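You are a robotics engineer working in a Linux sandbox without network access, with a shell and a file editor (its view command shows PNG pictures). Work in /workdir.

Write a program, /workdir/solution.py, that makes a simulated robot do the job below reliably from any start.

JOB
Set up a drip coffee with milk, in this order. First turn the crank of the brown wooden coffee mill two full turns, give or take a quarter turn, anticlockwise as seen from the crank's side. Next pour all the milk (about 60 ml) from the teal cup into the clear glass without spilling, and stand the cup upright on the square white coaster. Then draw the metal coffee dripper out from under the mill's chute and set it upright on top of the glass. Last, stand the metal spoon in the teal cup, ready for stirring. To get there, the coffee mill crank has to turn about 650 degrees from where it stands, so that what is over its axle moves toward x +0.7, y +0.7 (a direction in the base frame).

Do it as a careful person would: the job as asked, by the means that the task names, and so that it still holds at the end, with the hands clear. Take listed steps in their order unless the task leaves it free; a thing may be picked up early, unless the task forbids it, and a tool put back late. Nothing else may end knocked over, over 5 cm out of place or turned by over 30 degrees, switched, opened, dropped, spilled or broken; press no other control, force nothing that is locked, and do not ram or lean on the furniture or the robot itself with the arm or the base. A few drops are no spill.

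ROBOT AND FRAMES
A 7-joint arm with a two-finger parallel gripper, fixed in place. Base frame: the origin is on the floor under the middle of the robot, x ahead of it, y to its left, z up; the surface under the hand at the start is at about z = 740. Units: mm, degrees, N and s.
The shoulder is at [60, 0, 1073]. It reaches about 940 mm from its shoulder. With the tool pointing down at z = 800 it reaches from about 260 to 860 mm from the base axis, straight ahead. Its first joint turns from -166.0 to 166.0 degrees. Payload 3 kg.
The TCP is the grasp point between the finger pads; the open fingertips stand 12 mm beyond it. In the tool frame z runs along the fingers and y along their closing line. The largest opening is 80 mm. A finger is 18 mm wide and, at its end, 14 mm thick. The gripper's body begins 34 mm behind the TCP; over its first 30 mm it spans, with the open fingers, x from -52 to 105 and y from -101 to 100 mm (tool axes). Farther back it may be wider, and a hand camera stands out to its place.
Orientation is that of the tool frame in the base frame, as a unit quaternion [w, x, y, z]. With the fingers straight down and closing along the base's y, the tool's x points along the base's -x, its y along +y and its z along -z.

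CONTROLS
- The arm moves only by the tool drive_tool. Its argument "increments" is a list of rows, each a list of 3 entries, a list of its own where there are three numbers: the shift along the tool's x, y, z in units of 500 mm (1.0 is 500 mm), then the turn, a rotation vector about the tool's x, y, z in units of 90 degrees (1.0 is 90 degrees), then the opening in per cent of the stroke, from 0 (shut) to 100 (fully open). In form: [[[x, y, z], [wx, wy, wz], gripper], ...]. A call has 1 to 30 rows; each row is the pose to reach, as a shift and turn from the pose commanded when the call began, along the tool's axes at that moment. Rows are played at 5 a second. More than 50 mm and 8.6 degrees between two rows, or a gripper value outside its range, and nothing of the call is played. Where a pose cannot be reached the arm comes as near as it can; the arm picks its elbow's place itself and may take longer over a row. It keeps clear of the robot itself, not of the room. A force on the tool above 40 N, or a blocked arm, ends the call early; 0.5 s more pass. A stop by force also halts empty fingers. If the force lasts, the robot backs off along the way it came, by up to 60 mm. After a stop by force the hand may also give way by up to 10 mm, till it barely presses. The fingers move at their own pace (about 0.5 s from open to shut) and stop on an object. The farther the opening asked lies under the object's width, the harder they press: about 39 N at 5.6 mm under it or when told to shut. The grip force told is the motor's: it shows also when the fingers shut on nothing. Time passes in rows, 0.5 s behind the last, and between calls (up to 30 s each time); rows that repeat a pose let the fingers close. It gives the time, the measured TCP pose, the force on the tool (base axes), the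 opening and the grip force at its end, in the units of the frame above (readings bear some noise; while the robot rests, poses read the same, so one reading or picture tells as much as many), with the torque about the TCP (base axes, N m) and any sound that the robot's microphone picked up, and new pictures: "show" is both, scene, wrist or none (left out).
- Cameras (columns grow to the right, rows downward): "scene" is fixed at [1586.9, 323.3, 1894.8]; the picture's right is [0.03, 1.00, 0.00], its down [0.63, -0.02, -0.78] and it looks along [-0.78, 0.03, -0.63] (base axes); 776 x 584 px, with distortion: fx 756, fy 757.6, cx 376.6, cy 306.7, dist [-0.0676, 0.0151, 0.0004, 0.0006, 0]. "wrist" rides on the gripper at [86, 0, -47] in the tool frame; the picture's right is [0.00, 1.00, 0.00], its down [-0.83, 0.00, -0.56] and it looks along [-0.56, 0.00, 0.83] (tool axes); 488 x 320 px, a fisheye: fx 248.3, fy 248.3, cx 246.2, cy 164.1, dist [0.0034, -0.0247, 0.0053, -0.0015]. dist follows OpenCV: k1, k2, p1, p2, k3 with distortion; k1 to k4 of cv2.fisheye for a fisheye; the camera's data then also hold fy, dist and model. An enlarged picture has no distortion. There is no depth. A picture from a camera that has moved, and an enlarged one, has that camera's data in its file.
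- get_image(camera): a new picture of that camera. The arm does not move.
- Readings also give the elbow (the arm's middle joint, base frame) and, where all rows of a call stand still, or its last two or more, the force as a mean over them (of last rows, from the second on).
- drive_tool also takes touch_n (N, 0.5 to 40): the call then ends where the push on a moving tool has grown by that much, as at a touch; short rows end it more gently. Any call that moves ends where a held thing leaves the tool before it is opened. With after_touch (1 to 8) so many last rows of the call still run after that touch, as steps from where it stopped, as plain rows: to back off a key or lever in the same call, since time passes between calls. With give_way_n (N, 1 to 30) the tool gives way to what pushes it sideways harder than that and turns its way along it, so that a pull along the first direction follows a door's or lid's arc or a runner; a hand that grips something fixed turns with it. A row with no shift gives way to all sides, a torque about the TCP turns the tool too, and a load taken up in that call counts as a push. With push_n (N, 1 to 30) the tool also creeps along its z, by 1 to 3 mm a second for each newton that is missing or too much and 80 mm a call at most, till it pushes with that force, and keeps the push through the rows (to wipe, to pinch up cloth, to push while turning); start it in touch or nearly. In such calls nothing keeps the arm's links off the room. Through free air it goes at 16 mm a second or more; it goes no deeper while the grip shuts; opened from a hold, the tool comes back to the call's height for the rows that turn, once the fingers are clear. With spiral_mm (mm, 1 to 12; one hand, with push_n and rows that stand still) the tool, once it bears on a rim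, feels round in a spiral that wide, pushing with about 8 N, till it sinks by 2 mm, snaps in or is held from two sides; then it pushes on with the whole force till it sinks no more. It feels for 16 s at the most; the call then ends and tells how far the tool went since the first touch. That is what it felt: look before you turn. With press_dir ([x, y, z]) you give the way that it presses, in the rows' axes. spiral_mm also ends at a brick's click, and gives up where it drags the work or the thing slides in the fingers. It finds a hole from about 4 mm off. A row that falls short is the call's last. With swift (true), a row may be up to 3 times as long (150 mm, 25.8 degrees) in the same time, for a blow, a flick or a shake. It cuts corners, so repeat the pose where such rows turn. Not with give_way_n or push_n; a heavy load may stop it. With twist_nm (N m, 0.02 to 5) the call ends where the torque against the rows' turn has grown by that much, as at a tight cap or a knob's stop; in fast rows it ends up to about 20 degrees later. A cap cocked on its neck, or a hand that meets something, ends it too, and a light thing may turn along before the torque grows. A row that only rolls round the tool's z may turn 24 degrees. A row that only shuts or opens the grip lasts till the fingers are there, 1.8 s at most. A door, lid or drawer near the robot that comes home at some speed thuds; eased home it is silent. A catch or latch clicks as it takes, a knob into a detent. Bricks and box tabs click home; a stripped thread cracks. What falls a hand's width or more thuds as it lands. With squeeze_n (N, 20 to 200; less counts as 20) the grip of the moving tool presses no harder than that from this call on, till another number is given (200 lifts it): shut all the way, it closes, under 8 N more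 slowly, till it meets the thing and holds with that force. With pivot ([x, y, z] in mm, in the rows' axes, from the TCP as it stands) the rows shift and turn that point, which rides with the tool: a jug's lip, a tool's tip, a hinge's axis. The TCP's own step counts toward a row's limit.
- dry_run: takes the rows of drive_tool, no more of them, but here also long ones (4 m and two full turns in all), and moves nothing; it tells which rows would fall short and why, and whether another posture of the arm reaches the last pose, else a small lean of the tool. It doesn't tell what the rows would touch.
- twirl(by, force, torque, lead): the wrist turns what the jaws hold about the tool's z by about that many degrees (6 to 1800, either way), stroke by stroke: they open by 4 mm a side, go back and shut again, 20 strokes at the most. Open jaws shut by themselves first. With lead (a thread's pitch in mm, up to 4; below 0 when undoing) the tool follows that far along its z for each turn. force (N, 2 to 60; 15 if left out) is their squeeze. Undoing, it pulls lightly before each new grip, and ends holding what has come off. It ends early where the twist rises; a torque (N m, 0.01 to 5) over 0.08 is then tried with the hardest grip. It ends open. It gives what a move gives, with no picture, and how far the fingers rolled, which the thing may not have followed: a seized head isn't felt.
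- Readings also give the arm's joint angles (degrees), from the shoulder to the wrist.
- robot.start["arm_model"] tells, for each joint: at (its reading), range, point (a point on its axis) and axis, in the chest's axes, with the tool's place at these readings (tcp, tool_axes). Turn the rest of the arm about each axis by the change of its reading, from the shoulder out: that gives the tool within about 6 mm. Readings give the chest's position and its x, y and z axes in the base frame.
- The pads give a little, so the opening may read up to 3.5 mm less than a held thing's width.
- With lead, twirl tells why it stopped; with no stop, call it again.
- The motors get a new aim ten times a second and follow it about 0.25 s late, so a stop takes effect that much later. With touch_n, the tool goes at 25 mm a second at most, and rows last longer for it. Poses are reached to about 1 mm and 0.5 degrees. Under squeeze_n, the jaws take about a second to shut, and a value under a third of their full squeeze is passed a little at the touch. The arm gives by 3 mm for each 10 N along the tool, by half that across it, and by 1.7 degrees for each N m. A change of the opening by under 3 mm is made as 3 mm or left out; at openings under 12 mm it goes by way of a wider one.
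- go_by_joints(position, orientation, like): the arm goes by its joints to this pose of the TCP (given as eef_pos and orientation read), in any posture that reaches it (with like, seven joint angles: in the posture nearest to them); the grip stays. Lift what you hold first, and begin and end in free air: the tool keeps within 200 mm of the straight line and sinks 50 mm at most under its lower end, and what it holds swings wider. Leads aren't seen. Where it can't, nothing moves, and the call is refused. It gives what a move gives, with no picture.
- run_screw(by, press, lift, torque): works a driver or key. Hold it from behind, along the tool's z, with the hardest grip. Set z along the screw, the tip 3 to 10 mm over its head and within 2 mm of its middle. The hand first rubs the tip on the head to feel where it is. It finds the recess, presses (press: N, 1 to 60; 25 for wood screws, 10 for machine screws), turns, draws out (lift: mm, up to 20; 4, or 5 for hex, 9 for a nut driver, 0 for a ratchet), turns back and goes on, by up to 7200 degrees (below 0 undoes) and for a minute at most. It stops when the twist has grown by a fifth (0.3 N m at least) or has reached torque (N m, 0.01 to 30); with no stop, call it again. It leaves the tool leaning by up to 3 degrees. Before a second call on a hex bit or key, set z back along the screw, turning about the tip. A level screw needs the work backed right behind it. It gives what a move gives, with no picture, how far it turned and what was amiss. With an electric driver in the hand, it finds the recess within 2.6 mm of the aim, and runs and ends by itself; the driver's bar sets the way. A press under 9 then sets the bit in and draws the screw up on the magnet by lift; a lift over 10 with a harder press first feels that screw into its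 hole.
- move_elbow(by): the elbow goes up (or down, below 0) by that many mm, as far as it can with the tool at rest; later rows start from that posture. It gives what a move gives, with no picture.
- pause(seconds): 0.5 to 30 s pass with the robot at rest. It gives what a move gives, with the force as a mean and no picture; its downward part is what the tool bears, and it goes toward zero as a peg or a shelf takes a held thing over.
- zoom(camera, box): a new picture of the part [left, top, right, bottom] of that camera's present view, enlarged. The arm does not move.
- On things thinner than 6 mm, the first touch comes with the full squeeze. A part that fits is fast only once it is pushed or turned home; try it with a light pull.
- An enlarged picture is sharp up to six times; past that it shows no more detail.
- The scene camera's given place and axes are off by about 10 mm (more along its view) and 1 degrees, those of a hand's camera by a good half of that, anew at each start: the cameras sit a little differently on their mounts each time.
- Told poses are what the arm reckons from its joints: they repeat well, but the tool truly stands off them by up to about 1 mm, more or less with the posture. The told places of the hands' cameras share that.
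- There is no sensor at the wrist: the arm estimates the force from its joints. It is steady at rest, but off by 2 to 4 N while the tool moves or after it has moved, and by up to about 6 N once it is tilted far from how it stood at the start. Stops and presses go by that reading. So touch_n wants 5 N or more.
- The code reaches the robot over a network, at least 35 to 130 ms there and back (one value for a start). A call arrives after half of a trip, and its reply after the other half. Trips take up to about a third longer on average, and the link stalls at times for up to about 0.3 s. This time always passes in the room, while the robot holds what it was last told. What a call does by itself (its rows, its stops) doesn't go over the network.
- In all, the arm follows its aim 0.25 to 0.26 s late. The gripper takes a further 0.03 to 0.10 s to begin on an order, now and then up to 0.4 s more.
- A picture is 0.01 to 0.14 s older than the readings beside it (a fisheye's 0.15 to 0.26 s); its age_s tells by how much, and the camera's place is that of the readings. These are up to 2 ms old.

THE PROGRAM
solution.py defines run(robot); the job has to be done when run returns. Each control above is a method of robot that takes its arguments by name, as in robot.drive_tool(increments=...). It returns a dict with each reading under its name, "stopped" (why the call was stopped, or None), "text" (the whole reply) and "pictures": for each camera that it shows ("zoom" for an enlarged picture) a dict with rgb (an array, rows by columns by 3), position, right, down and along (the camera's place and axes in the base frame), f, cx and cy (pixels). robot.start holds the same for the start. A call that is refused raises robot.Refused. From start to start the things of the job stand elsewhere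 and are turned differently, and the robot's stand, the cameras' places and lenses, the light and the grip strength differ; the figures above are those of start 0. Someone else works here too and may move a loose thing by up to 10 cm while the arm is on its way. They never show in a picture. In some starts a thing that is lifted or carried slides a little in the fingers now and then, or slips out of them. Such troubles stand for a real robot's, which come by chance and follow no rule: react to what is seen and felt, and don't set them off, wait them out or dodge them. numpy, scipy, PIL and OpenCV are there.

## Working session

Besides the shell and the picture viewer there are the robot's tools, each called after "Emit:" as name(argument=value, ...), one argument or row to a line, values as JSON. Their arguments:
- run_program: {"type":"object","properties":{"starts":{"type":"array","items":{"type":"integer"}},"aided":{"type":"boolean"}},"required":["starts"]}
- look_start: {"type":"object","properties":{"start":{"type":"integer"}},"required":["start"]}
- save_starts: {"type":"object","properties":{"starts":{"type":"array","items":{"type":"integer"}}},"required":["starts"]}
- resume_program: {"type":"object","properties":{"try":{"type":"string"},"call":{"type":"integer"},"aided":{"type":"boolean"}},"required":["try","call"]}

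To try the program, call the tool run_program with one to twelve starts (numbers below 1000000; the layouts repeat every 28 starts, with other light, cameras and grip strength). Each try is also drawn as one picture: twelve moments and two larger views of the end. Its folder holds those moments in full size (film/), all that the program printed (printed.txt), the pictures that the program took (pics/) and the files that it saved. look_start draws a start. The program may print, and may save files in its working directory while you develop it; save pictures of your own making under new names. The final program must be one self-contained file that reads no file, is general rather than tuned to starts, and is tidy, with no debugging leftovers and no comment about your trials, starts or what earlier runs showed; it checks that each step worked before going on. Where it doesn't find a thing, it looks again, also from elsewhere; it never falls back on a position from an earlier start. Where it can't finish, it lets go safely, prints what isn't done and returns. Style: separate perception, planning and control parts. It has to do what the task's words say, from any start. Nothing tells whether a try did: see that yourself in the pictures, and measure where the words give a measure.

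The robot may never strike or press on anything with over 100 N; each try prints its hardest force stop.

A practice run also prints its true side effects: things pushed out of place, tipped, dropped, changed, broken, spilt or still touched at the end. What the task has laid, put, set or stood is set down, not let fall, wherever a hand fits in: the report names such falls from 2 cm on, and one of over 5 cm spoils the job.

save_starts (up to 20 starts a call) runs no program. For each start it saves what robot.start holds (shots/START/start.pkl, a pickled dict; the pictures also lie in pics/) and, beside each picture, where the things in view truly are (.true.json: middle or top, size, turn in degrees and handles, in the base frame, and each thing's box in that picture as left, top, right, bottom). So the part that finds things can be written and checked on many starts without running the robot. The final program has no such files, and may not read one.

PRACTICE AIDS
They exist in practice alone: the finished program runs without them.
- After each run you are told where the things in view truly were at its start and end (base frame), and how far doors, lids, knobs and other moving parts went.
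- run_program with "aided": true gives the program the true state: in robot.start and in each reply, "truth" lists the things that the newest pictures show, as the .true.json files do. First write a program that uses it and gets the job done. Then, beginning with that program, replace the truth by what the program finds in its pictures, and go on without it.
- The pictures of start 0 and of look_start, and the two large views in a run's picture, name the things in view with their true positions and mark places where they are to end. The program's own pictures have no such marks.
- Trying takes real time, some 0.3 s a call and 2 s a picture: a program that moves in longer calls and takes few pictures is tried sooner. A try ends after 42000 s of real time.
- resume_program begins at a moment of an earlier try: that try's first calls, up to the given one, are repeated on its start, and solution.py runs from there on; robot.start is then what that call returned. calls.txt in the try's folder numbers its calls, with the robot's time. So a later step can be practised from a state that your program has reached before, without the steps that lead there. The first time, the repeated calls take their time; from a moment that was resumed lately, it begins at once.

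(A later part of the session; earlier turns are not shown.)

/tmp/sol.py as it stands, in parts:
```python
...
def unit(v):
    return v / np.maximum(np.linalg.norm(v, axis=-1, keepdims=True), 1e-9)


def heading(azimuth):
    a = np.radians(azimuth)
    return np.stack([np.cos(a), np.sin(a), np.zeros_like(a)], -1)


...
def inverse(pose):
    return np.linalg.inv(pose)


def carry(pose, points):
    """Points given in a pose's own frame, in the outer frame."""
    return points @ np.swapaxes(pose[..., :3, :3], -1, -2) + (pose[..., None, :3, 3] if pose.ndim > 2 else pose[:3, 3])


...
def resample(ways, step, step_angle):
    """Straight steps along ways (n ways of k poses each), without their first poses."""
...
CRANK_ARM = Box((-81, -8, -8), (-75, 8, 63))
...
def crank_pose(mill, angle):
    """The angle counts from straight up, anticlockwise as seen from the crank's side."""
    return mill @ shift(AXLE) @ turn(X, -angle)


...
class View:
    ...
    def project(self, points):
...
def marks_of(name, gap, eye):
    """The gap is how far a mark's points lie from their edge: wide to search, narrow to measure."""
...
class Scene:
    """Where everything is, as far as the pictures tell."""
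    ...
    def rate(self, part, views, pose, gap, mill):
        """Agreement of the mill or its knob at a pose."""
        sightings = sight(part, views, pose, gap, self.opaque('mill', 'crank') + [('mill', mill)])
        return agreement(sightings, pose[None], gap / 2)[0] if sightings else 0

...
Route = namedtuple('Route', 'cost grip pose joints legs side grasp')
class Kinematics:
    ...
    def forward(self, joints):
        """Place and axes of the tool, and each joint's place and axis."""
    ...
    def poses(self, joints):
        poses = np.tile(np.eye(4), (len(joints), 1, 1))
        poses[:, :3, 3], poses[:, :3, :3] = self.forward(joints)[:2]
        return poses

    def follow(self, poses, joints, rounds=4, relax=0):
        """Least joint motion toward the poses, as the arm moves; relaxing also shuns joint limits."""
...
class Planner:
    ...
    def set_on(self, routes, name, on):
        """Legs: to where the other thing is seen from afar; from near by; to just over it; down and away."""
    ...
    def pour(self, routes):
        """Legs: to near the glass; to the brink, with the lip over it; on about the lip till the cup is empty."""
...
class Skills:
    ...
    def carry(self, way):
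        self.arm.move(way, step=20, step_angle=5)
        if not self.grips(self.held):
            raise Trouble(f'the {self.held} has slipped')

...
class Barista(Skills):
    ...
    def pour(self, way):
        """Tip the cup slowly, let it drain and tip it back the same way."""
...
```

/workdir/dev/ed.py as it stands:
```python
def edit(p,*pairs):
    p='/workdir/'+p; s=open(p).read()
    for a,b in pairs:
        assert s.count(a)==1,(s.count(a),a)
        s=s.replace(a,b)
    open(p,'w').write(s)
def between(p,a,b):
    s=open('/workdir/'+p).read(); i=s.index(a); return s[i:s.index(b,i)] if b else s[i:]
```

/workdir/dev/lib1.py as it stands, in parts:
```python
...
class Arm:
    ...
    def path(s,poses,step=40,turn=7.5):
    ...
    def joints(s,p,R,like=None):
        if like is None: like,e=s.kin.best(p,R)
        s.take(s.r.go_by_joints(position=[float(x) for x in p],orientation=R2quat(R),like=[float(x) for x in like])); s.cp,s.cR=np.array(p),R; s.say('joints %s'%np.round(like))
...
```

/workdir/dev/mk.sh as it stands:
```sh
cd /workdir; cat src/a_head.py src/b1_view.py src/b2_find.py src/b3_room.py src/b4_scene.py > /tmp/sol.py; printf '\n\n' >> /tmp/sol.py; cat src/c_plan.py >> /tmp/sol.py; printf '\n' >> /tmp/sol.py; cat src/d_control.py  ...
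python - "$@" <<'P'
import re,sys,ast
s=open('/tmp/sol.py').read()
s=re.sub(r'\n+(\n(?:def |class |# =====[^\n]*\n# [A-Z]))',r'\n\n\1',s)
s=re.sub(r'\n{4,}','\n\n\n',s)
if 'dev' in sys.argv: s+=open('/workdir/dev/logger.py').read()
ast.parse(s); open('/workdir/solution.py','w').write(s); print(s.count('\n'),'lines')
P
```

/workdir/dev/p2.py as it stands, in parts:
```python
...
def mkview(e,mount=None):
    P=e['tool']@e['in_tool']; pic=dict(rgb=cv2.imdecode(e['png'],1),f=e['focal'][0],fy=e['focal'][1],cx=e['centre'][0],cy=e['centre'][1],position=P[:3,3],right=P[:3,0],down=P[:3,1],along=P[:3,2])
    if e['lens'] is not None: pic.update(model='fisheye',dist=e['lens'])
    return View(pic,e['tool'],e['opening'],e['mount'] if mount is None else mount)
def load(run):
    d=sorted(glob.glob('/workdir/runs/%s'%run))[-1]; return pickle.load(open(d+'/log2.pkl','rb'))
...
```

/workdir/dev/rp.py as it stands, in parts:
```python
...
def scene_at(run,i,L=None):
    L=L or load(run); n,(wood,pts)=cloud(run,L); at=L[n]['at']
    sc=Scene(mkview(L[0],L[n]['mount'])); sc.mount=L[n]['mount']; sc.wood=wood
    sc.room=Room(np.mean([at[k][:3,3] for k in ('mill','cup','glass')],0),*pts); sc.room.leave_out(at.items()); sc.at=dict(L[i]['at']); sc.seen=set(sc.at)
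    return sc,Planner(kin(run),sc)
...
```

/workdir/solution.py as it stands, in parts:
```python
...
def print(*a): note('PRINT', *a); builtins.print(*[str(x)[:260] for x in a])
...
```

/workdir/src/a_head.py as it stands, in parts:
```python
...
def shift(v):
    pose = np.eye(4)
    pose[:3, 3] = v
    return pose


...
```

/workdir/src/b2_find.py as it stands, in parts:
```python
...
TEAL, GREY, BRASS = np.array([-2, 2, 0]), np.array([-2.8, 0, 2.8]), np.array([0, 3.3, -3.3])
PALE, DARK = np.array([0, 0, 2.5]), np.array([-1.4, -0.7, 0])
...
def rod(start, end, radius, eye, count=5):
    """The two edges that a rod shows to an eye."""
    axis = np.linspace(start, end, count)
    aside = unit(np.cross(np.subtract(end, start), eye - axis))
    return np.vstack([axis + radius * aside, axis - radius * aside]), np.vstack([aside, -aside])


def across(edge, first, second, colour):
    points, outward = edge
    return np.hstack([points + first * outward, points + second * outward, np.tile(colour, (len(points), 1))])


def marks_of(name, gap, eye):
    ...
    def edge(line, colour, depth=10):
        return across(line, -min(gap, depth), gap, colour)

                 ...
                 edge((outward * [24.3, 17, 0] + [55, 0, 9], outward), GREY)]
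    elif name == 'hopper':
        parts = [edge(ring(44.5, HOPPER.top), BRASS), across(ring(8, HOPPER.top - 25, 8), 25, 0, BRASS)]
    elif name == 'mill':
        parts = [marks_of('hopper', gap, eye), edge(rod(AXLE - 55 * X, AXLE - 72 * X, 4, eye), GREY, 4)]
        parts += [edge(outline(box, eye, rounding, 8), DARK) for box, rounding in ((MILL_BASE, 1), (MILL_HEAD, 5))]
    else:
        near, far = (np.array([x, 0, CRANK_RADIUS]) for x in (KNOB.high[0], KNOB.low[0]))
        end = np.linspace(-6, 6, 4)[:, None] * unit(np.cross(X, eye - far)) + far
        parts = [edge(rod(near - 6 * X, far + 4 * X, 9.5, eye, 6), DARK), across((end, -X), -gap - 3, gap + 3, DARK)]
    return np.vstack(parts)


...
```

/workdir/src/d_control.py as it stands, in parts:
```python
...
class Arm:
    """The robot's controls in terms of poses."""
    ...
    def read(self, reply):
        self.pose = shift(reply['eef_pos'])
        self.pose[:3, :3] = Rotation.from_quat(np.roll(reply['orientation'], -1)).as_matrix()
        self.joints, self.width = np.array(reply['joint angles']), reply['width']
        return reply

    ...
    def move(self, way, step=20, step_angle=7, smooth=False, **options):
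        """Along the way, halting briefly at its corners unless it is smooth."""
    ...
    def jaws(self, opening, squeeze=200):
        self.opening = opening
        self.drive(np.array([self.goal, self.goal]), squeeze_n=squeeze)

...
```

View /workdir/runs/021_start4/film/08_311s.png

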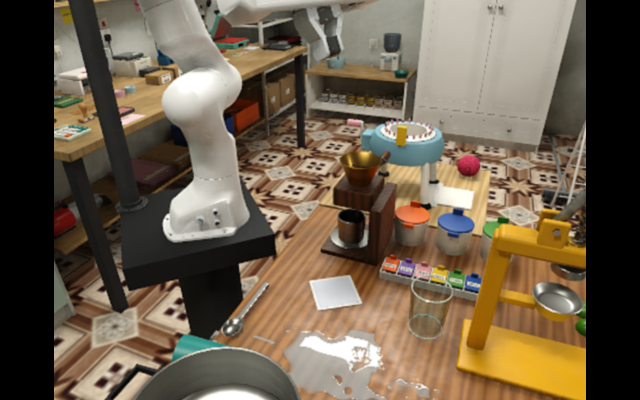

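```bash
cd /workdir && cp solution.py /tmp/sol_021.py && rm -rf /tmp/src_backup_3 && cp -r src /tmp/src_backup_3 && grep -o "coffee dripper middle [^;]*" runs/013_start5/printed.txt | head; cat > dev/exp_tail.py <<'P'

def run(robot):
    np.set_printoptions(suppress=True, linewidth=200, legacy='1.25')
    arm = Arm(robot)
    def tell(tag):
        r = robot.pause(seconds=0.5); p = robot.get_image(camera='wrist')
        c = [t for t in p['truth'] if t['name'] == 'tooth mug']
        print(tag, r['t'], np.round(r['eef_pos'], 1), 'w', r['width'], 'f', r['finger_force'], 'cup', (np.round(c[0]['centre'], 1), c[0].get('tilt'), round(c[0]['yaw'])) if c else None)
    tell('start')
    arm.jaws(0); tell('shut')
    for dz in (25, 20, 20, 20, 20, 20):
        try: arm.move([shift(dz * Z) @ arm.goal])
        except Trouble as t: print(str(t)[:50]); tell('lost'); return
        tell('up')
P
cat src/a_head.py src/b1_view.py src/b2_find.py src/b3_room.py src/b4_scene.py src/c_plan.py src/d_control.py dev/exp_tail.py > solution.py; python -c "import ast;ast.parse(open('/workdir/solution.py').read())"
```

```text
(no output)
```

Emit:
resume_program(
  try="021_start4",
  call=148,
  aided=true,
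)

```text
start 4: the program ran to its end; ended at 289 s after 23 calls; force stops 0; side effects: tooth mug is still touched; picture: runs/022_start4/film.png
truly, at the start (base frame, mm): coffee mill crank middle [418.0, -205.0, 897.0], turned to 70.0 degrees (shut 0.0, open 360.0); tooth mug middle [94.0, -542.0, 790.0], turned 143.0 degrees; glass middle [323.0, -535.0, 788.0], turned -138.0 degrees; blank coaster middle [209.0, -383.0, 742.0], turned -11.0 degrees; coffee dripper middle [318.0, -233.0, 782.0], turned -135.0 degrees; spoon middle [35.0, -375.0, 745.0], turned -135.0 degrees; coffee mill hopper middle [329.0, -244.0, 930.0], turned to 0.0 degrees (shut 0.0, open 5.0); knitting machine needle five middle [522.0, -78.0, 915.0], slid to -0.0 (shut 0.0, open 24.0); knitting machine needle eleven middle [610.0, -111.0, 915.0], slid to -0.0 (shut 0.0, open 24.0); knitting machine needle ring middle [580.0, -56.0, 897.0], turned to 0.0 degrees (shut 0.0, open 360.0); knitting machine crank middle [476.0, 48.0, 918.0], turned to 0.0 degrees (shut 0.0, open 360.0); coffee mill middle [331.0, -246.0, 822.0], turned -135.0 degrees; sugar pot lid middle [461.0, -274.0, 807.0], turned to -0.0 degrees (shut 0.0, open 100.0); knitting machine middle [613.0, -77.0, 852.0], turned 135.0 degrees; salt pot lid middle [532.0, -345.0, 807.0], turned to -0.0 degrees (shut 0.0, open 100.0); sugar pot middle [460.0, -276.0, 771.0], turned 135.0 degrees
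truly, at the end (base frame, mm): coffee mill crank middle [411.0, -195.0, 916.0], turned to 756.8 degrees (shut 0.0, open 360.0); tooth mug middle [92.0, -545.0, 891.0], turned 142.0 degrees; glass middle [323.0, -535.0, 788.0], turned -138.0 degrees; blank coaster middle [209.0, -383.0, 742.0], turned -11.0 degrees; spoon middle [35.0, -375.0, 745.0], turned -135.0 degrees; noodle pot middle [-78.0, -686.0, 880.0], turned -45.0 degrees; camping stove middle [-109.0, -718.0, 790.0], turned -135.0 degrees; tongs middle [95.0, -810.0, 755.0], turned -135.0 degrees; lime press middle [431.0, -672.0, 883.0], turned 45.0 degrees; sunday lid middle [347.0, -371.0, 764.0], turned to -0.0 degrees (shut 0.0, open 95.0); saturday lid middle [372.0, -395.0, 764.0], turned to -0.0 degrees (shut 0.0, open 95.0); vitamin tablet middle [345.0, -373.0, 746.0], turned 135.0 degrees; lime press ram middle [439.0, -679.0, 974.0], slid to -0.0 (shut 0.0, open 49.0); vitamin tablet middle [369.0, -397.0, 746.0], turned 135.0 degrees; friday lid middle [396.0, -419.0, 764.0], turned to -0.0 degrees (shut 0.0, open 95.0); vitamin tablet middle [393.0, -421.0, 746.0], turned 135.0 degrees
truly, parts that move: coffee mill crank turns from 0 (shut) to 360 (open) degrees: 70 at the start, 70 to 756.8 on the way, 756.8 at the end; coffee mill hopper turns from 0 (shut) to 5 (open) degrees: 0 at the start, 0 to 0 on the way, 0 at the end; knitting machine needle five slides from 0 (shut) to 24 (open) mm: -0 at the start, -0 to -0 on the way, -0 at the end; knitting machine needle eleven slides from 0 (shut) to 24 (open) mm: -0 at the start, -0 to -0 on the way, -0 at the end; knitting machine needle ring turns from 0 (shut) to 360 (open) degrees: 0 at the start, 0 to 0 on the way, 0 at the end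; knitting machine crank turns from 0 (shut) to 360 (open) degrees: 0 at the start, 0 to 0 on the way, 0 at the end; sugar pot lid turns from 0 (shut) to 100 (open) degrees: -0 at the start, -0 to -0 on the way, -0 at the end; salt pot lid turns from 0 (shut) to 100 (open) degrees: -0 at the start, -0 to -0 on the way, -0 at the end
start 273.8 [  97.  -540.3  824.7] w 79.7 f 0.0 cup (array([  94., -542.,  790.]), 0, 143)
shut 276.6 [  97.1 -540.3  824.7] w 65.7 f 35.1 cup (array([  95., -543.,  790.]), 0, 143)
up 278.8 [  97. -540.  850.] w 65.5 f 34.2 cup (array([  95., -542.,  790.]), 0, 141)
up 280.9 [  96.8 -540.2  869.6] w 65.5 f 34.0 cup (array([  95., -543.,  810.]), 0, 141)
up 282.9 [  97.3 -540.6  889.4] w 65.5 f 34.1 cup (array([  95., -543.,  830.]), 0, 141)
up 285.0 [  97.3 -540.9  909.4] w 65.7 f 35.0 cup (array([  93., -545.,  850.]), 5, 142)
up 287.0 [  96.9 -540.5  929.6] w 65.7 f 34.9 cup (array([  92., -545.,  871.]), 5, 142)
up 289.1 [  96.6 -540.4  949.3] w 65.7 f 35.0 cup (array([  92., -545.,  890.]), 5, 142)
```

```bash
cd /workdir && cp /tmp/sol_021.py solution.py; for s in 5 20; do echo start $s; n=$(grep -m1 "blocked" runs/021_start$s/moves.txt | cut -d' ' -f1); awk -v n=$n '$1>=n-5 && $1<=n+7' runs/021_start$s/moves.txt | cut -c1-135; grep "plan" runs/021_start$s/dev.txt | sed -n 2,6p | cut -c1-100; done; echo start 22; sed -n '/== stand_spoon/,$p' runs/021_start22/dev.txt | grep -v "find" | cut -c1-130; sed -n 1,200p dev/rp.py
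```

```text
start 5
161 drive_tool 1713 303.6 [470. 320. 884.] [ 76.  19. -40. 128.  31.  48. -55.] [-0.  1.  1.] 67.9 
162 drive_tool 1816 307.1 [497. 367. 940.] [ 84.  20. -42. 119.  -2.  49. -66.] [ 0.  0. -1.] 66.5 
163 drive_tool 1899 310.2 [531. 422. 950.] [ 91.  26. -47. 120. -33.  30. -87.] [-0.  0. -2.] 66.5 
164 pause 1929 311.3 [531. 422. 950.] [ 91.  26. -47. 120. -33.  30. -87.] [-0.  0. -2.] 66.5 
166 drive_tool 2012 314.2 [577. 406. 889.] [ 82.  36. -43. 116. -29.  21. -89.] [-1. -2. -1.] 66.5 stopped in row 11: the arm was block
167 move_elbow 2049 315.4 [576. 407. 889.] [ 65.  30. -25. 114. -49.  27. -77.] [-0. -0. -1.] 66.5 
168 pause 2075 316.4 [576. 407. 889.] [ 65.  30. -25. 114. -49.  27. -77.] [-0. -0. -1.] 66.5 
169 drive_tool 2144 319.0 [528. 420. 950.] [ 68.  19. -22. 119. -49.  36. -77.] [ 1. -0. -1.] 66.5 
170 pause 2177 320.0 [528. 420. 950.] [ 68.  19. -22. 119. -49.  36. -77.] [ 1. -0. -1.] 66.5 
172 drive_tool 2272 323.1 [576. 406. 859.] [ 65.  34. -25. 113. -50.  25. -74.] [-1.  1. -1.] 66.5 
173 pause 2300 324.2 [576. 406. 859.] [ 65.  34. -25. 113. -50.  25. -74.] [-1.  1. -1.] 66.5 
   plan take the cup cost 5.4 aim [-93. 158.] call 137
   plan bring the cup to the glass cost 4.5 aim [-93. 158.] call 150
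   plan bring the cup to the coaster cost 2.5 aim [-16.  52.] call 161
   plan bring the cup to the coaster cost 2.1 aim [-16.  52.] call 168
   plan take the dripper cost 13.5 aim [13.  5.] call 210
start 20
158 drive_tool 1243 297.4 [717. 298. 884.] [ 42.  38. -18. 103.  32.  21.  71.] [ 1. -2. -1.] 66.7 
159 pause 1248 298.5 [717. 298. 884.] [ 42.  38. -18. 103.  32.  21.  70.] [ 1. -2. -1.] 66.7 
161 drive_tool 1379 302.9 [706. 307. 880.] [ 78.  56. -52. 110.  23.   1.  92.] [-0. -4. -1.] 66.3 
162 drive_tool 1508 305.1 [702. 311. 883.] [ 87.  69. -61. 111.  25.   0.  98.] [-2. -2. -2.] 66.3 stopped in row 8: the arm was blocke
163 drive_tool 1631 308.1 [717. 298. 884.] [ 42.  38. -18. 103.  32.  21.  71.] [-0. -2. -2.] 66.3 
164 move_elbow 1676 309.2 [717. 298. 884.] [ 31.  36.  -6. 104.  16.  19.  81.] [-2. -2. -2.] 66.3 
165 pause 1718 310.4 [717. 298. 884.] [ 31.  36.  -6. 104.  16.  19.  81.] [-2. -2. -2.] 66.3 
166 drive_tool 1854 314.1 [752. 240. 950.] [ 7. 56.  7. 52. 28. 91. 60.] [-2. -2.  0.] 66.3 
167 pause 1899 315.2 [752. 240. 951.] [ 7. 56.  7. 52. 28. 91. 60.] [-2. -2.  0.] 66.3 
169 drive_tool 2002 317.8 [699. 286. 885.] [30. 46. -7. 76.  3. 70. 79.] [-0. -3.  2.] 66.3 
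   plan take the cup cost 12.4 aim [150. 160.] call 141
   plan bring the cup to the glass cost 11.6 aim [150. 160.] call 154
NOTE plan bring the cup to the glass cost 46.8 aim [105. 158.] call 165
   plan look from higher up cost 0.1 aim [124.  91.] call 171
NOTE plan bring the cup to the glass cost 47.2 aim [105. 158.] call 176
start 22
== stand_spoon call 264 pic 52 5244s
   plan take the spoon cost 14.0 aim [160.  70.] call 276
NOTE plan put the spoon aside cost 52.1 aim [-160.   70.] call 289
  STOP 291 stopped in row 2: the force on the tool changed by as much as was aske [600. 120. 781.] [0. 0. 1.]
PRINT While trying to stand the spoon in the cup: the spoon did not come down where it should
== recover call 292 pic 58 5390s
== stand_spoon call 294 pic 58 5401s
PRINT While trying to stand the spoon in the cup: no clear way to bring the spoon to the cup
== recover call 294 pic 58 5401s
== stand_spoon call 296 pic 58 5412s
PRINT While trying to stand the spoon in the cup: no clear way to bring the spoon to the cup
== recover call 296 pic 58 5412s
   plan put the spoon aside cost 9.4 aim [155.  70.] call 298
  STOP 302 stopped in row 11: the force on the tool changed by as much as was ask [561. 143. 756.] [ 0. -0.  0.]
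== stand_spoon call 304 pic 58 5471s
   plan take the spoon cost 18.9 aim [140.  70.] call 317
   plan put the spoon aside cost 22.2 aim [180.  70.] call 330
  STOP 333 stopped in row 12: the force on the tool changed by as much as was ask [558. 100. 756.] [ 0.  1. -1.]
== stand_spoon call 335 pic 64 5648s
   plan take the spoon cost 13.9 aim [-45. 141.] call 348
   plan bring the spoon to the cup cost 6.7 aim [-45. 141.] call 360
   in hand spoon [ 0.  -0.6 -0.6] tilt 1 w 10.3 pic 70
   in hand spoon [ 0.4  0.1 -1.8] tilt 1 w 10.3 pic 71
  STOP 369 stopped in row 12: the force on the tool changed by as much as was ask [669. 375. 894.] [ 1. -1. -2.]
   in hand spoon [-1.8  1.7 -1.6] tilt 78 w 10.3 pic 72
   shows_cup True 0s
== stand_spoon call 373 pic 73 5793s
   shows_spoon_in_cup True 0s
== recover call 386 pic 77 5823s
PRINT The drip coffee is set up
rss 531 cpu 189
exec(open('/workdir/dev/rm.py').read().split("if __name__=='__main__' and sys.argv[0].endswith('rm.py')")[0])
def startno(run): return int(run.split('start')[1])
def kin(run):
    n=startno(run); n=n if os.path.exists(f'/workdir/shots/{n}') else n%28
    return Kinematics(pickle.load(open(f'/workdir/shots/{n}/start.pkl','rb')))
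def cloud(run,L=None):
    L=L or load(run); f='/workdir/dev/cache/%s.pkl'%run; n=max(i for i,e in enumerate(L) if e['step']=='survey')+1
    if not os.path.exists(f):
        views=[mkview(e,L[n]['mount']) for e in L[:n]]; at=L[n]['at']
        around=np.concatenate([carry(at[name],ring(70,0)[0]) for name in ('cup','glass')])[None]
        wood=np.nanmedian(np.concatenate([v.colours(around,3)[0] for v in views]),0)
        pickle.dump((wood,surface_points(views,wood)),open(f,'wb'))
    return n,pickle.load(open(f,'rb'))
def scene_at(run,i,L=None):
    L=L or load(run); n,(wood,pts)=cloud(run,L); at=L[n]['at']
    sc=Scene(mkview(L[0],L[n]['mount'])); sc.mount=L[n]['mount']; sc.wood=wood
    sc.room=Room(np.mean([at[k][:3,3] for k in ('mill','cup','glass')],0),*pts); sc.room.leave_out(at.items()); sc.at=dict(L[i]['at']); sc.seen=set(sc.at)
    return sc,Planner(kin(run),sc)
def desc(P,sc):
    L=inverse(sc.at['mill'])@P
    return '(%d,%d,%d|az%d p%d)'%(*L[:3,3],wrap(bearing(np.cross(Z,L[:3,1]))-90),np.degrees(np.arctan2(-L[2,2],L[2,0])))
```

```bash
cd /workdir && python dev/p2.py 021_start7 4 11 12 13 14 >/dev/null; cp pics/a.png pics/b.png; python dev/p2.py 021_start10 4 11 12 13 14 >/dev/null; python -c "
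import cv2,numpy as np
a,b=cv2.imread('pics/b.png'),cv2.imread('pics/a.png');w=min(a.shape[1],b.shape[1]);cv2.imwrite('pics/a.png',np.vstack([a[:,:w],b[:,:w]]))"
```

```text
(no output)
```

View /workdir/pics/a.png

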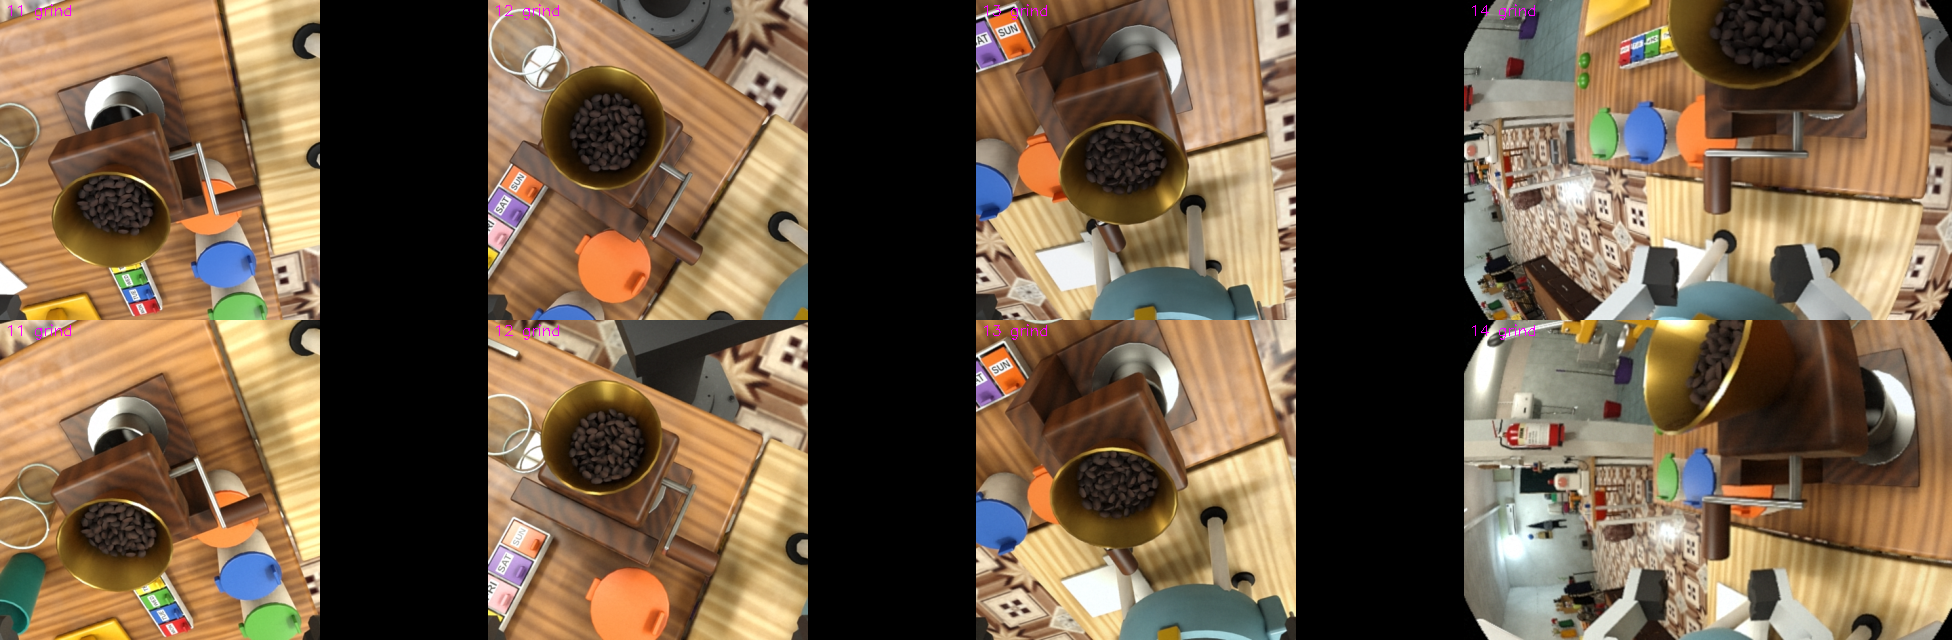

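```bash
cd /workdir && sed -n 1,22p dev/rm.py | cut -c1-220; cat > dev/t29.py <<'P'
exec(open('/workdir/dev/rp.py').read())
np.set_printoptions(suppress=True, linewidth=220, legacy='1.25')
ims=[]
for run in ('021_start7','021_start10'):
    L=load(run); sc=Scene(None); sc.at=dict(L[14]['at']); mill=sc.at['mill']
    views=[mkview(L[i],L[14]['mount']) for i in (11,12,13,14)]
    for gap in (1.5,3):
        for k,vs in enumerate([[v] for v in views]+[views[:3]]):
            print(run,gap,k,np.array([sc.rate('knob',vs,crank_pose(mill,a),gap,mill) for a in range(30,100,5)]).round(2))
    row=[]
    for v in views[:3]:
        im=cv2.resize(v.rgb[...,::-1].copy(),None,fx=2,fy=2)
        for a,c in ((70,(0,255,0)),(41,(0,0,255))):
            P=crank_pose(mill,a); m=marks_of('knob',0,carry(inverse(P),v.eye))
            for p in v.project(carry(P,m[:,:3])): cv2.circle(im,tuple(np.int32(p*2+.5)),2,c,-1)
        c=np.int32(2*v.project(carry(crank_pose(mill,70),np.array([-85,0,40.]))))
        row.append(cv2.getRectSubPix(im,(360,300),(float(c[0]),float(c[1]))))
    ims.append(np.hstack(row))
cv2.imwrite('pics/a.png',np.vstack(ims))
P
python dev/t29.py
```

```text
exec(open('/workdir/dev/p2.py').read().split("if __name__")[0])
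exec(open('/workdir/dev/truthscene.py').read().split("NAMES =")[1].split('\n',1)[1].split('class TrueScene')[0])
def roomim(L,corner,height,foot,i=11):
    T=L[i]['truth']; mill=true_pose(T,'mill')
    u,v=np.meshgrid(np.arange(-450,700,2.0),np.arange(500,-400,-2.0)); P=carry(mill,np.stack([u,v,0*u],-1))
    c=np.int32((P-corner)/6+0.5).clip(0,len(height)-1); H=height[c[...,0],c[...,1]]*6.0; F=foot[c[...,0],c[...,1]]
    im=cv2.applyColorMap(np.uint8(np.clip(H/400*255,0,255)),cv2.COLORMAP_JET)[...,::-1].copy(); im[H==0]=np.uint8(np.stack([40+np.minimum(F,100)*1.5]*3,-1))[H==0]
    px=lambda p:(lambda l:(int((l[0]+450)/2),int((500-l[1])/2)))(carry(inverse(mill),np.array(p,float)))
    for n in NAMES:
        p=true_pose(T,n)[:3,3]; cv2.circle(im,px(p),17,(255,0,255),1); cv2.putText(im,n,px(p),0,0.4,(255,0,255),1)
    cv2.rectangle(im,px(carry(mill,np.array([-70,-65,0.]))),px(carry(mill,np.array([70,70,0.]))),(255,0,255),1); cv2.circle(im,px([60,0,740]),40,(255,255,255),1)
    return im
if __name__=='__main__' and sys.argv[0].endswith('rm.py'):
    ims=[]
    for run in sys.argv[1:]:
        L=load(run); R=np.load(sorted(glob.glob('/workdir/runs/%s'%run))[-1]+'/room.npz'); im=roomim(L,R['corner'],R['height'],R['footings']); cv2.putText(im,run,(5,15),0,0.5,(255,255,255),1); ims.append(im)
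    save(ims,2)
021_start7 1.5 0 [0.3  0.35 0.56 0.6  0.58 0.57 0.6  0.63 0.6  0.51 0.31 0.18 0.16 0.18]
021_start7 1.5 1 [ 0.14  0.06  0.32  0.21  0.12  0.04 -0.04  0.25  0.26  0.06 -0.05 -0.05 -0.04 -0.03]
021_start7 1.5 2 [-0.01  0.09  0.22  0.11  0.27  0.43  0.41  0.38  0.12  0.15  0.17  0.09 -0.03 -0.09]
021_start7 1.5 3 [-0.11 -0.06  0.14  0.34  0.41  0.28  0.12  0.13  0.25  0.43  0.45  0.39  0.12 -0.05]
021_start7 1.5 4 [0.16 0.18 0.41 0.34 0.36 0.39 0.36 0.47 0.37 0.27 0.16 0.08 0.03 0.02]
021_start7 3 0 [0.38 0.6  0.62 0.61 0.59 0.59 0.62 0.66 0.69 0.67 0.54 0.32 0.29 0.32]
021_start7 3 1 [ 0.09  0.08  0.41  0.36  0.14  0.03  0.14  0.18  0.18  0.12  0.03 -0.01 -0.03 -0.03]
021_start7 3 2 [-0.    0.26  0.29  0.31  0.39  0.48  0.49  0.44  0.29  0.21  0.16  0.06 -0.06 -0.21]
021_start7 3 3 [-0.04  0.09  0.28  0.37  0.49  0.47  0.45  0.45  0.53  0.6   0.61  0.53  0.35  0.14]
021_start7 3 4 [0.17 0.35 0.49 0.48 0.42 0.41 0.47 0.48 0.43 0.37 0.28 0.14 0.08 0.03]
021_start10 1.5 0 [0.07 0.2  0.43 0.57 0.58 0.58 0.59 0.58 0.53 0.4  0.2  0.1  0.22 0.21]
021_start10 1.5 1 [ 0.15  0.09  0.06  0.42  0.25  0.13  0.12 -0.1   0.39  0.23 -0.15 -0.27 -0.34 -0.38]
021_start10 1.5 2 [0.11 0.02 0.06 0.26 0.44 0.54 0.59 0.57 0.43 0.31 0.14 0.12 0.05 0.07]
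021_start10 1.5 3 [-0.1  -0.08 -0.16 -0.17 -0.09 -0.07  0.07  0.25  0.67  0.52  0.11  0.3   0.23  0.21]
021_start10 1.5 4 [ 0.12  0.12  0.21  0.46  0.47  0.47  0.49  0.39  0.5   0.35  0.07 -0.03 -0.03 -0.05]
021_start10 3 0 [0.12 0.39 0.53 0.54 0.54 0.54 0.56 0.58 0.59 0.55 0.39 0.21 0.24 0.27]
021_start10 3 1 [ 0.13 -0.    0.11  0.44  0.32  0.16  0.05  0.15  0.27  0.22 -0.01 -0.15 -0.21 -0.24]
021_start10 3 2 [0.19 0.13 0.21 0.4  0.53 0.62 0.64 0.63 0.48 0.38 0.37 0.14 0.05 0.08]
021_start10 3 3 [-0.12 -0.12 -0.15 -0.17 -0.13 -0.06  0.14  0.57  0.73  0.66  0.36  0.37  0.36 -0.06]
021_start10 3 4 [0.16 0.19 0.32 0.52 0.52 0.49 0.46 0.5  0.5  0.43 0.28 0.07 0.03 0.04]
```

View /workdir/pics/a.png

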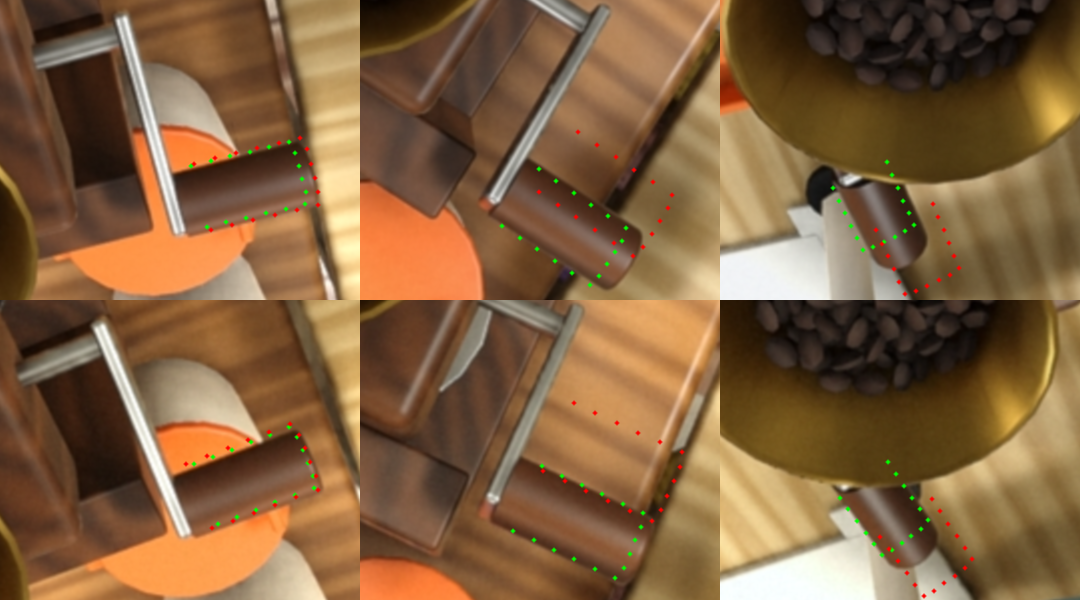

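```bash
cd /workdir && python - <<'P'
exec(open('dev/ed.py').read())
edit('src/b2_find.py',
("""        end = np.linspace(-6, 6, 4)[:, None] * unit(np.cross(X, eye - far)) + far
        parts = [edge(rod(near - 6 * X, far + 4 * X, 9.5, eye, 6), DARK), across((end, -X), -gap - 3, gap + 3, DARK)]
""","""        aside = unit(np.cross(X, eye - far))
        end = far + 9.5 * heading(np.linspace(-40, 40, 4))[:, :2] @ [np.sign(eye[0] - far[0]) * np.cross(aside, X), aside]
        middle, half = np.add(*CRANK_ARM) / 2, np.subtract(CRANK_ARM.high, CRANK_ARM.low) / 2
        arm = rod(middle - 26 * Z, middle + 28 * Z, np.abs(unit(np.cross(Z, eye - middle))) @ half, eye, 7)
        parts = [edge(rod(near - 6 * X, far + 4 * X, 9.5, eye, 6), DARK), across((end, -X), -gap - 3, gap + 3, DARK),
                 edge(arm, GREY, 3)]
"""))
P
sh dev/mk.sh dev; cat dev/p2.py | head -20 | cut -c1-200; cat > dev/t30.py <<'P'
exec(open('/workdir/dev/rp.py').read())
np.set_printoptions(suppress=True, linewidth=220, legacy='1.25')
runs=[os.path.basename(r) for r in sorted(glob.glob('/workdir/runs/0*')) if os.path.exists(r+'/log2.pkl') and not r.split('/')[-1].startswith(('017','018','019','020'))]
for run in runs:
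    L=load(run); idx=[i for i,e in enumerate(L) if e['step']=='grind']
    groups=[];cur=[]
    for i in idx:
        if L[i]['lens'] is None:
            cur.append(i)
            if len(cur)==3: groups.append(cur);cur=[]
        else: groups.append([i]);cur=[]
    out=[]
    for g in groups:
        j=g[-1]+1 if len(g)==3 else g[0]
        if j>=len(L): continue
        sc=Scene(None); sc.at=dict(L[j]['at']); mill=sc.at['mill']; t=L[g[-1]]['truth']['coffee mill crank']['now']
        views=[mkview(L[i],L[j]['mount']) for i in g]; res=[]
        for gap in (1.5,2.5):
            A=np.arange(-180,180,2.) if len(g)==3 else np.arange(-30,30,2.); A=A[(abs(A)<40)|(A%6==0)]
            S=np.array([sc.rate('knob',views,crank_pose(mill,t+a),gap,mill) for a in A]); k=S.argmax()
            res.append('%+d %.2f/%.2f'%(A[k],S[k],S[abs(A)>12].max()))
        out.append('n%d '%len(g)+' , '.join(res))
    print(run,' | '.join(out))
P
time python dev/t30.py
```

```text
1747 lines
import sys,glob,pickle,time,os
for f in ['src/a_head.py']+sorted(glob.glob('/workdir/src/b*.py'))+['src/c_plan.py']: exec(compile(open(os.path.join('/workdir',f)).read(),f,'exec'))
np.set_printoptions(suppress=True,linewidth=200,precision=2)
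_s=open('/workdir/dev/logger.py').read(); exec(_s[_s.index('NAMES ='):_s.index('LOG, TRUTH')]); exec(_s[_s.index('def true_pose'):_s.index('class Spy')])
def mkview(e,mount=None):
    P=e['tool']@e['in_tool']; pic=dict(rgb=cv2.imdecode(e['png'],1),f=e['focal'][0],fy=e['focal'][1],cx=e['centre'][0],cy=e['centre'][1],position=P[:3,3],right=P[:3,0],down=P[:3,1],along=P[:3,2])
    if e['lens'] is not None: pic.update(model='fisheye',dist=e['lens'])
    return View(pic,e['tool'],e['opening'],e['mount'] if mount is None else mount)
def load(run):
    d=sorted(glob.glob('/workdir/runs/%s'%run))[-1]; return pickle.load(open(d+'/log2.pkl','rb'))
def save(ims,cols,name='a'):
    ims=[np.uint8(np.clip(np.nan_to_num(i),0,255)) for i in ims]; ims=[np.dstack([i]*3) if i.ndim==2 else i for i in ims]
    H=max(i.shape[0] for i in ims); W=max(i.shape[1] for i in ims); ims=[np.pad(i,((0,H-i.shape[0]),(0,W-i.shape[1]),(0,0))) for i in ims]
    while len(ims)%cols: ims.append(ims[0]*0)
    cv2.imwrite('/workdir/pics/%s.png'%name,np.vstack([np.hstack(ims[i:i+cols]) for i in range(0,len(ims),cols)])[...,::-1])
if __name__=='__main__' and sys.argv[0].endswith('p2.py'):
    L=load(sys.argv[1]); ims=[]
    for i in map(int,sys.argv[3:]):
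        im=cv2.imdecode(L[i]['png'],1)
        if im.shape[0]>320: im=cv2.resize(im,(320,320),interpolation=cv2.INTER_AREA)
014_start9 
015_start9 n3 -2 0.55/0.48 , +0 0.59/0.54 | n1 +2 0.68/0.40 , +2 0.78/0.51 | n3 +132 0.13/0.13 , +120 0.14/0.14 | n3 -2 0.51/0.17 , -2 0.59/0.21
016_start1 n3 +0 0.52/0.41 , +2 0.56/0.48 | n1 +4 0.71/0.44 , +4 0.79/0.54 | n3 +0 0.55/0.26 , +0 0.58/0.33
016_start22 n3 +0 0.53/0.38 , +0 0.57/0.47 | n1 +6 0.62/0.34 , +4 0.75/0.48 | n3 +0 0.52/0.26 , +0 0.55/0.33
016_start4 n3 +2 0.54/0.54 , -20 0.66/0.66 | n1 +2 0.70/0.44 , +2 0.78/0.54 | n3 +16 0.43/0.43 , +6 0.56/0.52
016_start7 n3 -2 0.51/0.45 , -2 0.54/0.53 | n1 +4 0.68/0.38 , +4 0.77/0.49 | n3 +0 0.45/0.30 , +0 0.49/0.35
021_start0 n3 -4 0.59/0.45 , -2 0.64/0.48 | n1 +0 0.46/0.10 , +0 0.47/0.09 | n3 -4 0.49/0.33 , -4 0.60/0.37
021_start1 n3 -2 0.50/0.41 , +2 0.54/0.48 | n1 +4 0.70/0.43 , +4 0.79/0.54 | n3 +0 0.54/0.26 , +0 0.56/0.32
021_start10 n3 +2 0.58/0.50 , +2 0.61/0.55 | n1 +2 0.66/0.38 , +2 0.73/0.53 | n3 +0 0.48/0.18 , +0 0.51/0.22
021_start20 n3 -2 0.51/0.38 , +2 0.56/0.48 | n1 +0 0.72/0.42 , +0 0.79/0.56 | n3 +0 0.49/0.25 , +0 0.50/0.33
021_start22 n3 +0 0.51/0.39 , -2 0.55/0.49 | n1 +6 0.59/0.30 , +4 0.69/0.43 | n3 +0 0.50/0.25 , -2 0.53/0.34
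021_start4 n3 +2 0.60/0.42 , +0 0.65/0.53 | n1 +2 0.53/0.29 , +0 0.65/0.40 | n3 +0 0.54/0.26 , +0 0.60/0.35
021_start5 n3 -2 0.48/0.36 , -2 0.51/0.44 | n1 +4 0.68/0.41 , +4 0.77/0.53 | n3 +0 0.48/0.20 , +0 0.48/0.29
021_start7 n3 -4 0.49/0.46 , -26 0.53/0.53 | n1 +8 0.56/0.49 , +8 0.67/0.62 | n3 -2 0.47/0.31 , -4 0.52/0.40 | n1 +2 0.68/0.39 , +2 0.75/0.50 | n3 -2 0.25/0.13 , -2 0.32/0.15
real	0m24.558s
user	0m24.378s
sys	0m0.252s
```

```bash
cd /workdir && cat > dev/t31.py <<'P'
exec(open('/workdir/dev/rp.py').read())
import re
np.set_printoptions(suppress=True, linewidth=220, legacy='1.25',precision=0)
def moves(run):
    out={}
    for l in open(f'/workdir/runs/{run}/moves.txt'):
        b=re.findall(r'\[([^\]]*)\]',l); out[int(l.split()[0])]=(l.split()[1],np.array(b[0].split(),float),np.array(b[1].split(),float),'stopped' in l)
    return out
def trace(pl,r0,route):
    q=r0.joints[None]; p=r0.pose
    for leg in route.legs:
        m=999
        for P in resample(np.array([[p]+leg]),35,12)[0]:
            q,e,pls=pl.kinematics.follow(P[None],q); m=min(m,q[0,5])
        p=leg[-1]; print('   leg end',p[:3,3],q[0],'min j6 %.0f'%m)
if __name__=='__main__' and sys.argv[0].endswith('t31.py'):
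  for run,call,what in (('021_start20',154,'pour'),('021_start5',161,'coaster')):
    L=load(run); M=moves(run); i=min(k for k,e in enumerate(L) if e['call']>call); sc,pl=scene_at(run,i,L); K=pl.kinematics
    if what=='pour': print(K.limits.T)
    q=M[call][2]; P=K.poses(q[None])[0]
    r0=Route(0,L[i]['grip'],P,q,[],None,None)
    R=pl.pour([r0]) if what=='pour' else pl.set_on([r0],'cup','coaster')
    print(run,[round(r.cost,1) for r in R[:8]]); trace(pl,r0,R[0])
    for c in range(call,call+9):
        if c in M and M[c][0]=='drive_tool':
            q=M[c][2]; pls=K.forward(q[None])[2][0]; line=np.linspace(pls[3],pls[5],20)
            print(c,M[c][1],q,'elbow',pls[3],'wrist',pls[5],'forearm-axis gap to mill %.0f'%pl.gap(np.c_[line,np.zeros(20)],'mill'), 'room %.0f'%sc.room.gap(line).min())
P
python dev/t31.py
```

```text
[[-164.  -99. -164.    6. -164.  -33. -209.]
 [ 164.   99.  164.  174.  164.  179.  119.]]
021_start20 [11.7, 19.8, 23.4, 26.1, 45.1]
   leg end [708. 220. 950.] [ 18.  34. -10.  92.  48.  67.  62.] min j6 39
   leg end [717. 299. 884.] [ 42.  38. -18. 103.  32.  21.  71.] min j6 21
   leg end [691. 321. 887.] [ 98.  92. -73. 112.  24.   4. 112.] min j6 0
154 [555. 384. 850.] [ 32.  30.   1. 115.  67.  37.  59.] elbow [ 254.  123. 1306.] wrist [ 494.  281. 1038.] forearm-axis gap to mill 188 room 283
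155 [708. 220. 950.] [17. 34. -8. 92. 48. 67. 62.] elbow [ 297.   61. 1289.] wrist [ 653.  114. 1133.] forearm-axis gap to mill 413 room 167
158 [717. 298. 884.] [ 42.  38. -18. 103.  32.  21.  71.] elbow [ 268.  153. 1274.] wrist [ 565.  257. 1039.] forearm-axis gap to mill 246 room 255
161 [706. 307. 880.] [ 78.  56. -52. 110.  23.   1.  92.] elbow [ 184.  271. 1208.] wrist [502. 295. 979.] forearm-axis gap to mill 145 room 247
162 [702. 311. 883.] [ 87.  69. -61. 111.  25.   0.  98.] elbow [ 148.  305. 1149.] wrist [488. 299. 952.] forearm-axis gap to mill 111 room 218
021_start5 [2.5, 2.7, 2.7, 2.8, 3.2, 4.1, 4.2, 5.9]
   leg end [530. 422. 950.] [ 90.  25. -46. 120. -34.  30. -86.] min j6 30
   leg end [579. 408. 859.] [ 80.  40. -42. 114. -29.  18. -87.] min j6 18
   leg end [636. 392. 851.] [ 71.  44. -38. 107. -27.  17. -93.] min j6 17
   leg end [607. 400. 883.] [ 76.  39. -40. 112. -28.  20. -92.] min j6 16
161 [470. 320. 884.] [ 76.  19. -40. 128.  31.  48. -55.] elbow [ 151.  145. 1351.] wrist [ 420.  284. 1101.] forearm-axis gap to mill 191 room 357
162 [497. 367. 940.] [ 84.  20. -42. 119.  -2.  49. -66.] elbow [ 132.  159. 1349.] wrist [ 406.  355. 1146.] forearm-axis gap to mill 198 room 356
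163 [531. 422. 950.] [ 91.  26. -47. 120. -33.  30. -87.] elbow [ 117.  190. 1332.] wrist [ 387.  371. 1112.] forearm-axis gap to mill 159 room 318
166 [577. 406. 889.] [ 82.  36. -43. 116. -29.  21. -89.] elbow [ 148.  224. 1293.] wrist [ 430.  357. 1053.] forearm-axis gap to mill 119 room 288
169 [528. 420. 950.] [ 68.  19. -22. 119. -49.  36. -77.] elbow [ 154.  151. 1347.] wrist [ 394.  369. 1126.] forearm-axis gap to mill 173 room 326
```

```bash
cd /workdir && cat > dev/t32.py <<'P'
exec(open('/workdir/dev/t31.py').read().split("if __name__=='__main__' and sys.argv[0].endswith('t31")[0])
for run,call in (('021_start20',162),('021_start5',166)):
    L=load(run); M=moves(run); i=min(k for k,e in enumerate(L) if e['call']>call); sc,pl=scene_at(run,i,L); K=pl.kinematics
    q=M[call][2]; _,_,pls,dirs=K.forward(q[None]); pls,dirs=pls[0],dirs[0]
    print(run,'hopper top',carry(sc.at['mill'],Z*217)); print('  p4..p7',pls[3:].round().tolist(),'ax5',dirs[4].round(2).tolist(),'ax6',dirs[5].round(2).tolist())
    for s in (1,-1):
        print('  side',s,[ (b,round(float(pl.gap(np.r_[pls[5]+s*o*dirs[5]-b*dirs[4],r][None],'mill')))) for b,o,r in ((0,82,48),(50,92,32),(110,85,32),(190,22,55))])
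P
python dev/t32.py; python - <<'P'
import cv2,glob
f=sorted(glob.glob('/workdir/runs/021_start5/film/*.png')); print([x.split('/')[-1] for x in f])
import numpy as np
cv2.imwrite('/workdir/pics/a.png',np.hstack([cv2.imread(f[i]) for i in (5,6)]))
P
```

```text
021_start20 hopper top [347. 437. 957.]
  p4..p7 [[148.0, 305.0, 1149.0], [488.0, 299.0, 952.0], [488.0, 299.0, 952.0], [620.0, 336.0, 937.0]] ax5 [0.81, -0.21, -0.55] ax6 [-0.27, 0.69, -0.67]
  side 1 [(0, 29), (50, 18), (110, -13), (190, 39)]
  side -1 [(0, 167), (50, 170), (110, 151), (190, 78)]
021_start5 hopper top [349. 440. 957.]
  p4..p7 [[148.0, 224.0, 1293.0], [430.0, 357.0, 1053.0], [430.0, 357.0, 1053.0], [516.0, 423.0, 968.0]] ax5 [0.65, 0.19, -0.74] ax6 [-0.76, 0.21, -0.61]
  side 1 [(0, 3), (50, 51), (110, 106), (190, 183)]
  side -1 [(0, 148), (50, 191), (110, 217), (190, 208)]
['00_0s.png', '01_45s.png', '02_93s.png', '03_120s.png', '04_152s.png', '05_190s.png', '06_225s.png', '07_281s.png', '08_350s.png', '09_438s.png', '10_513s.png', '11_621s.png']
```

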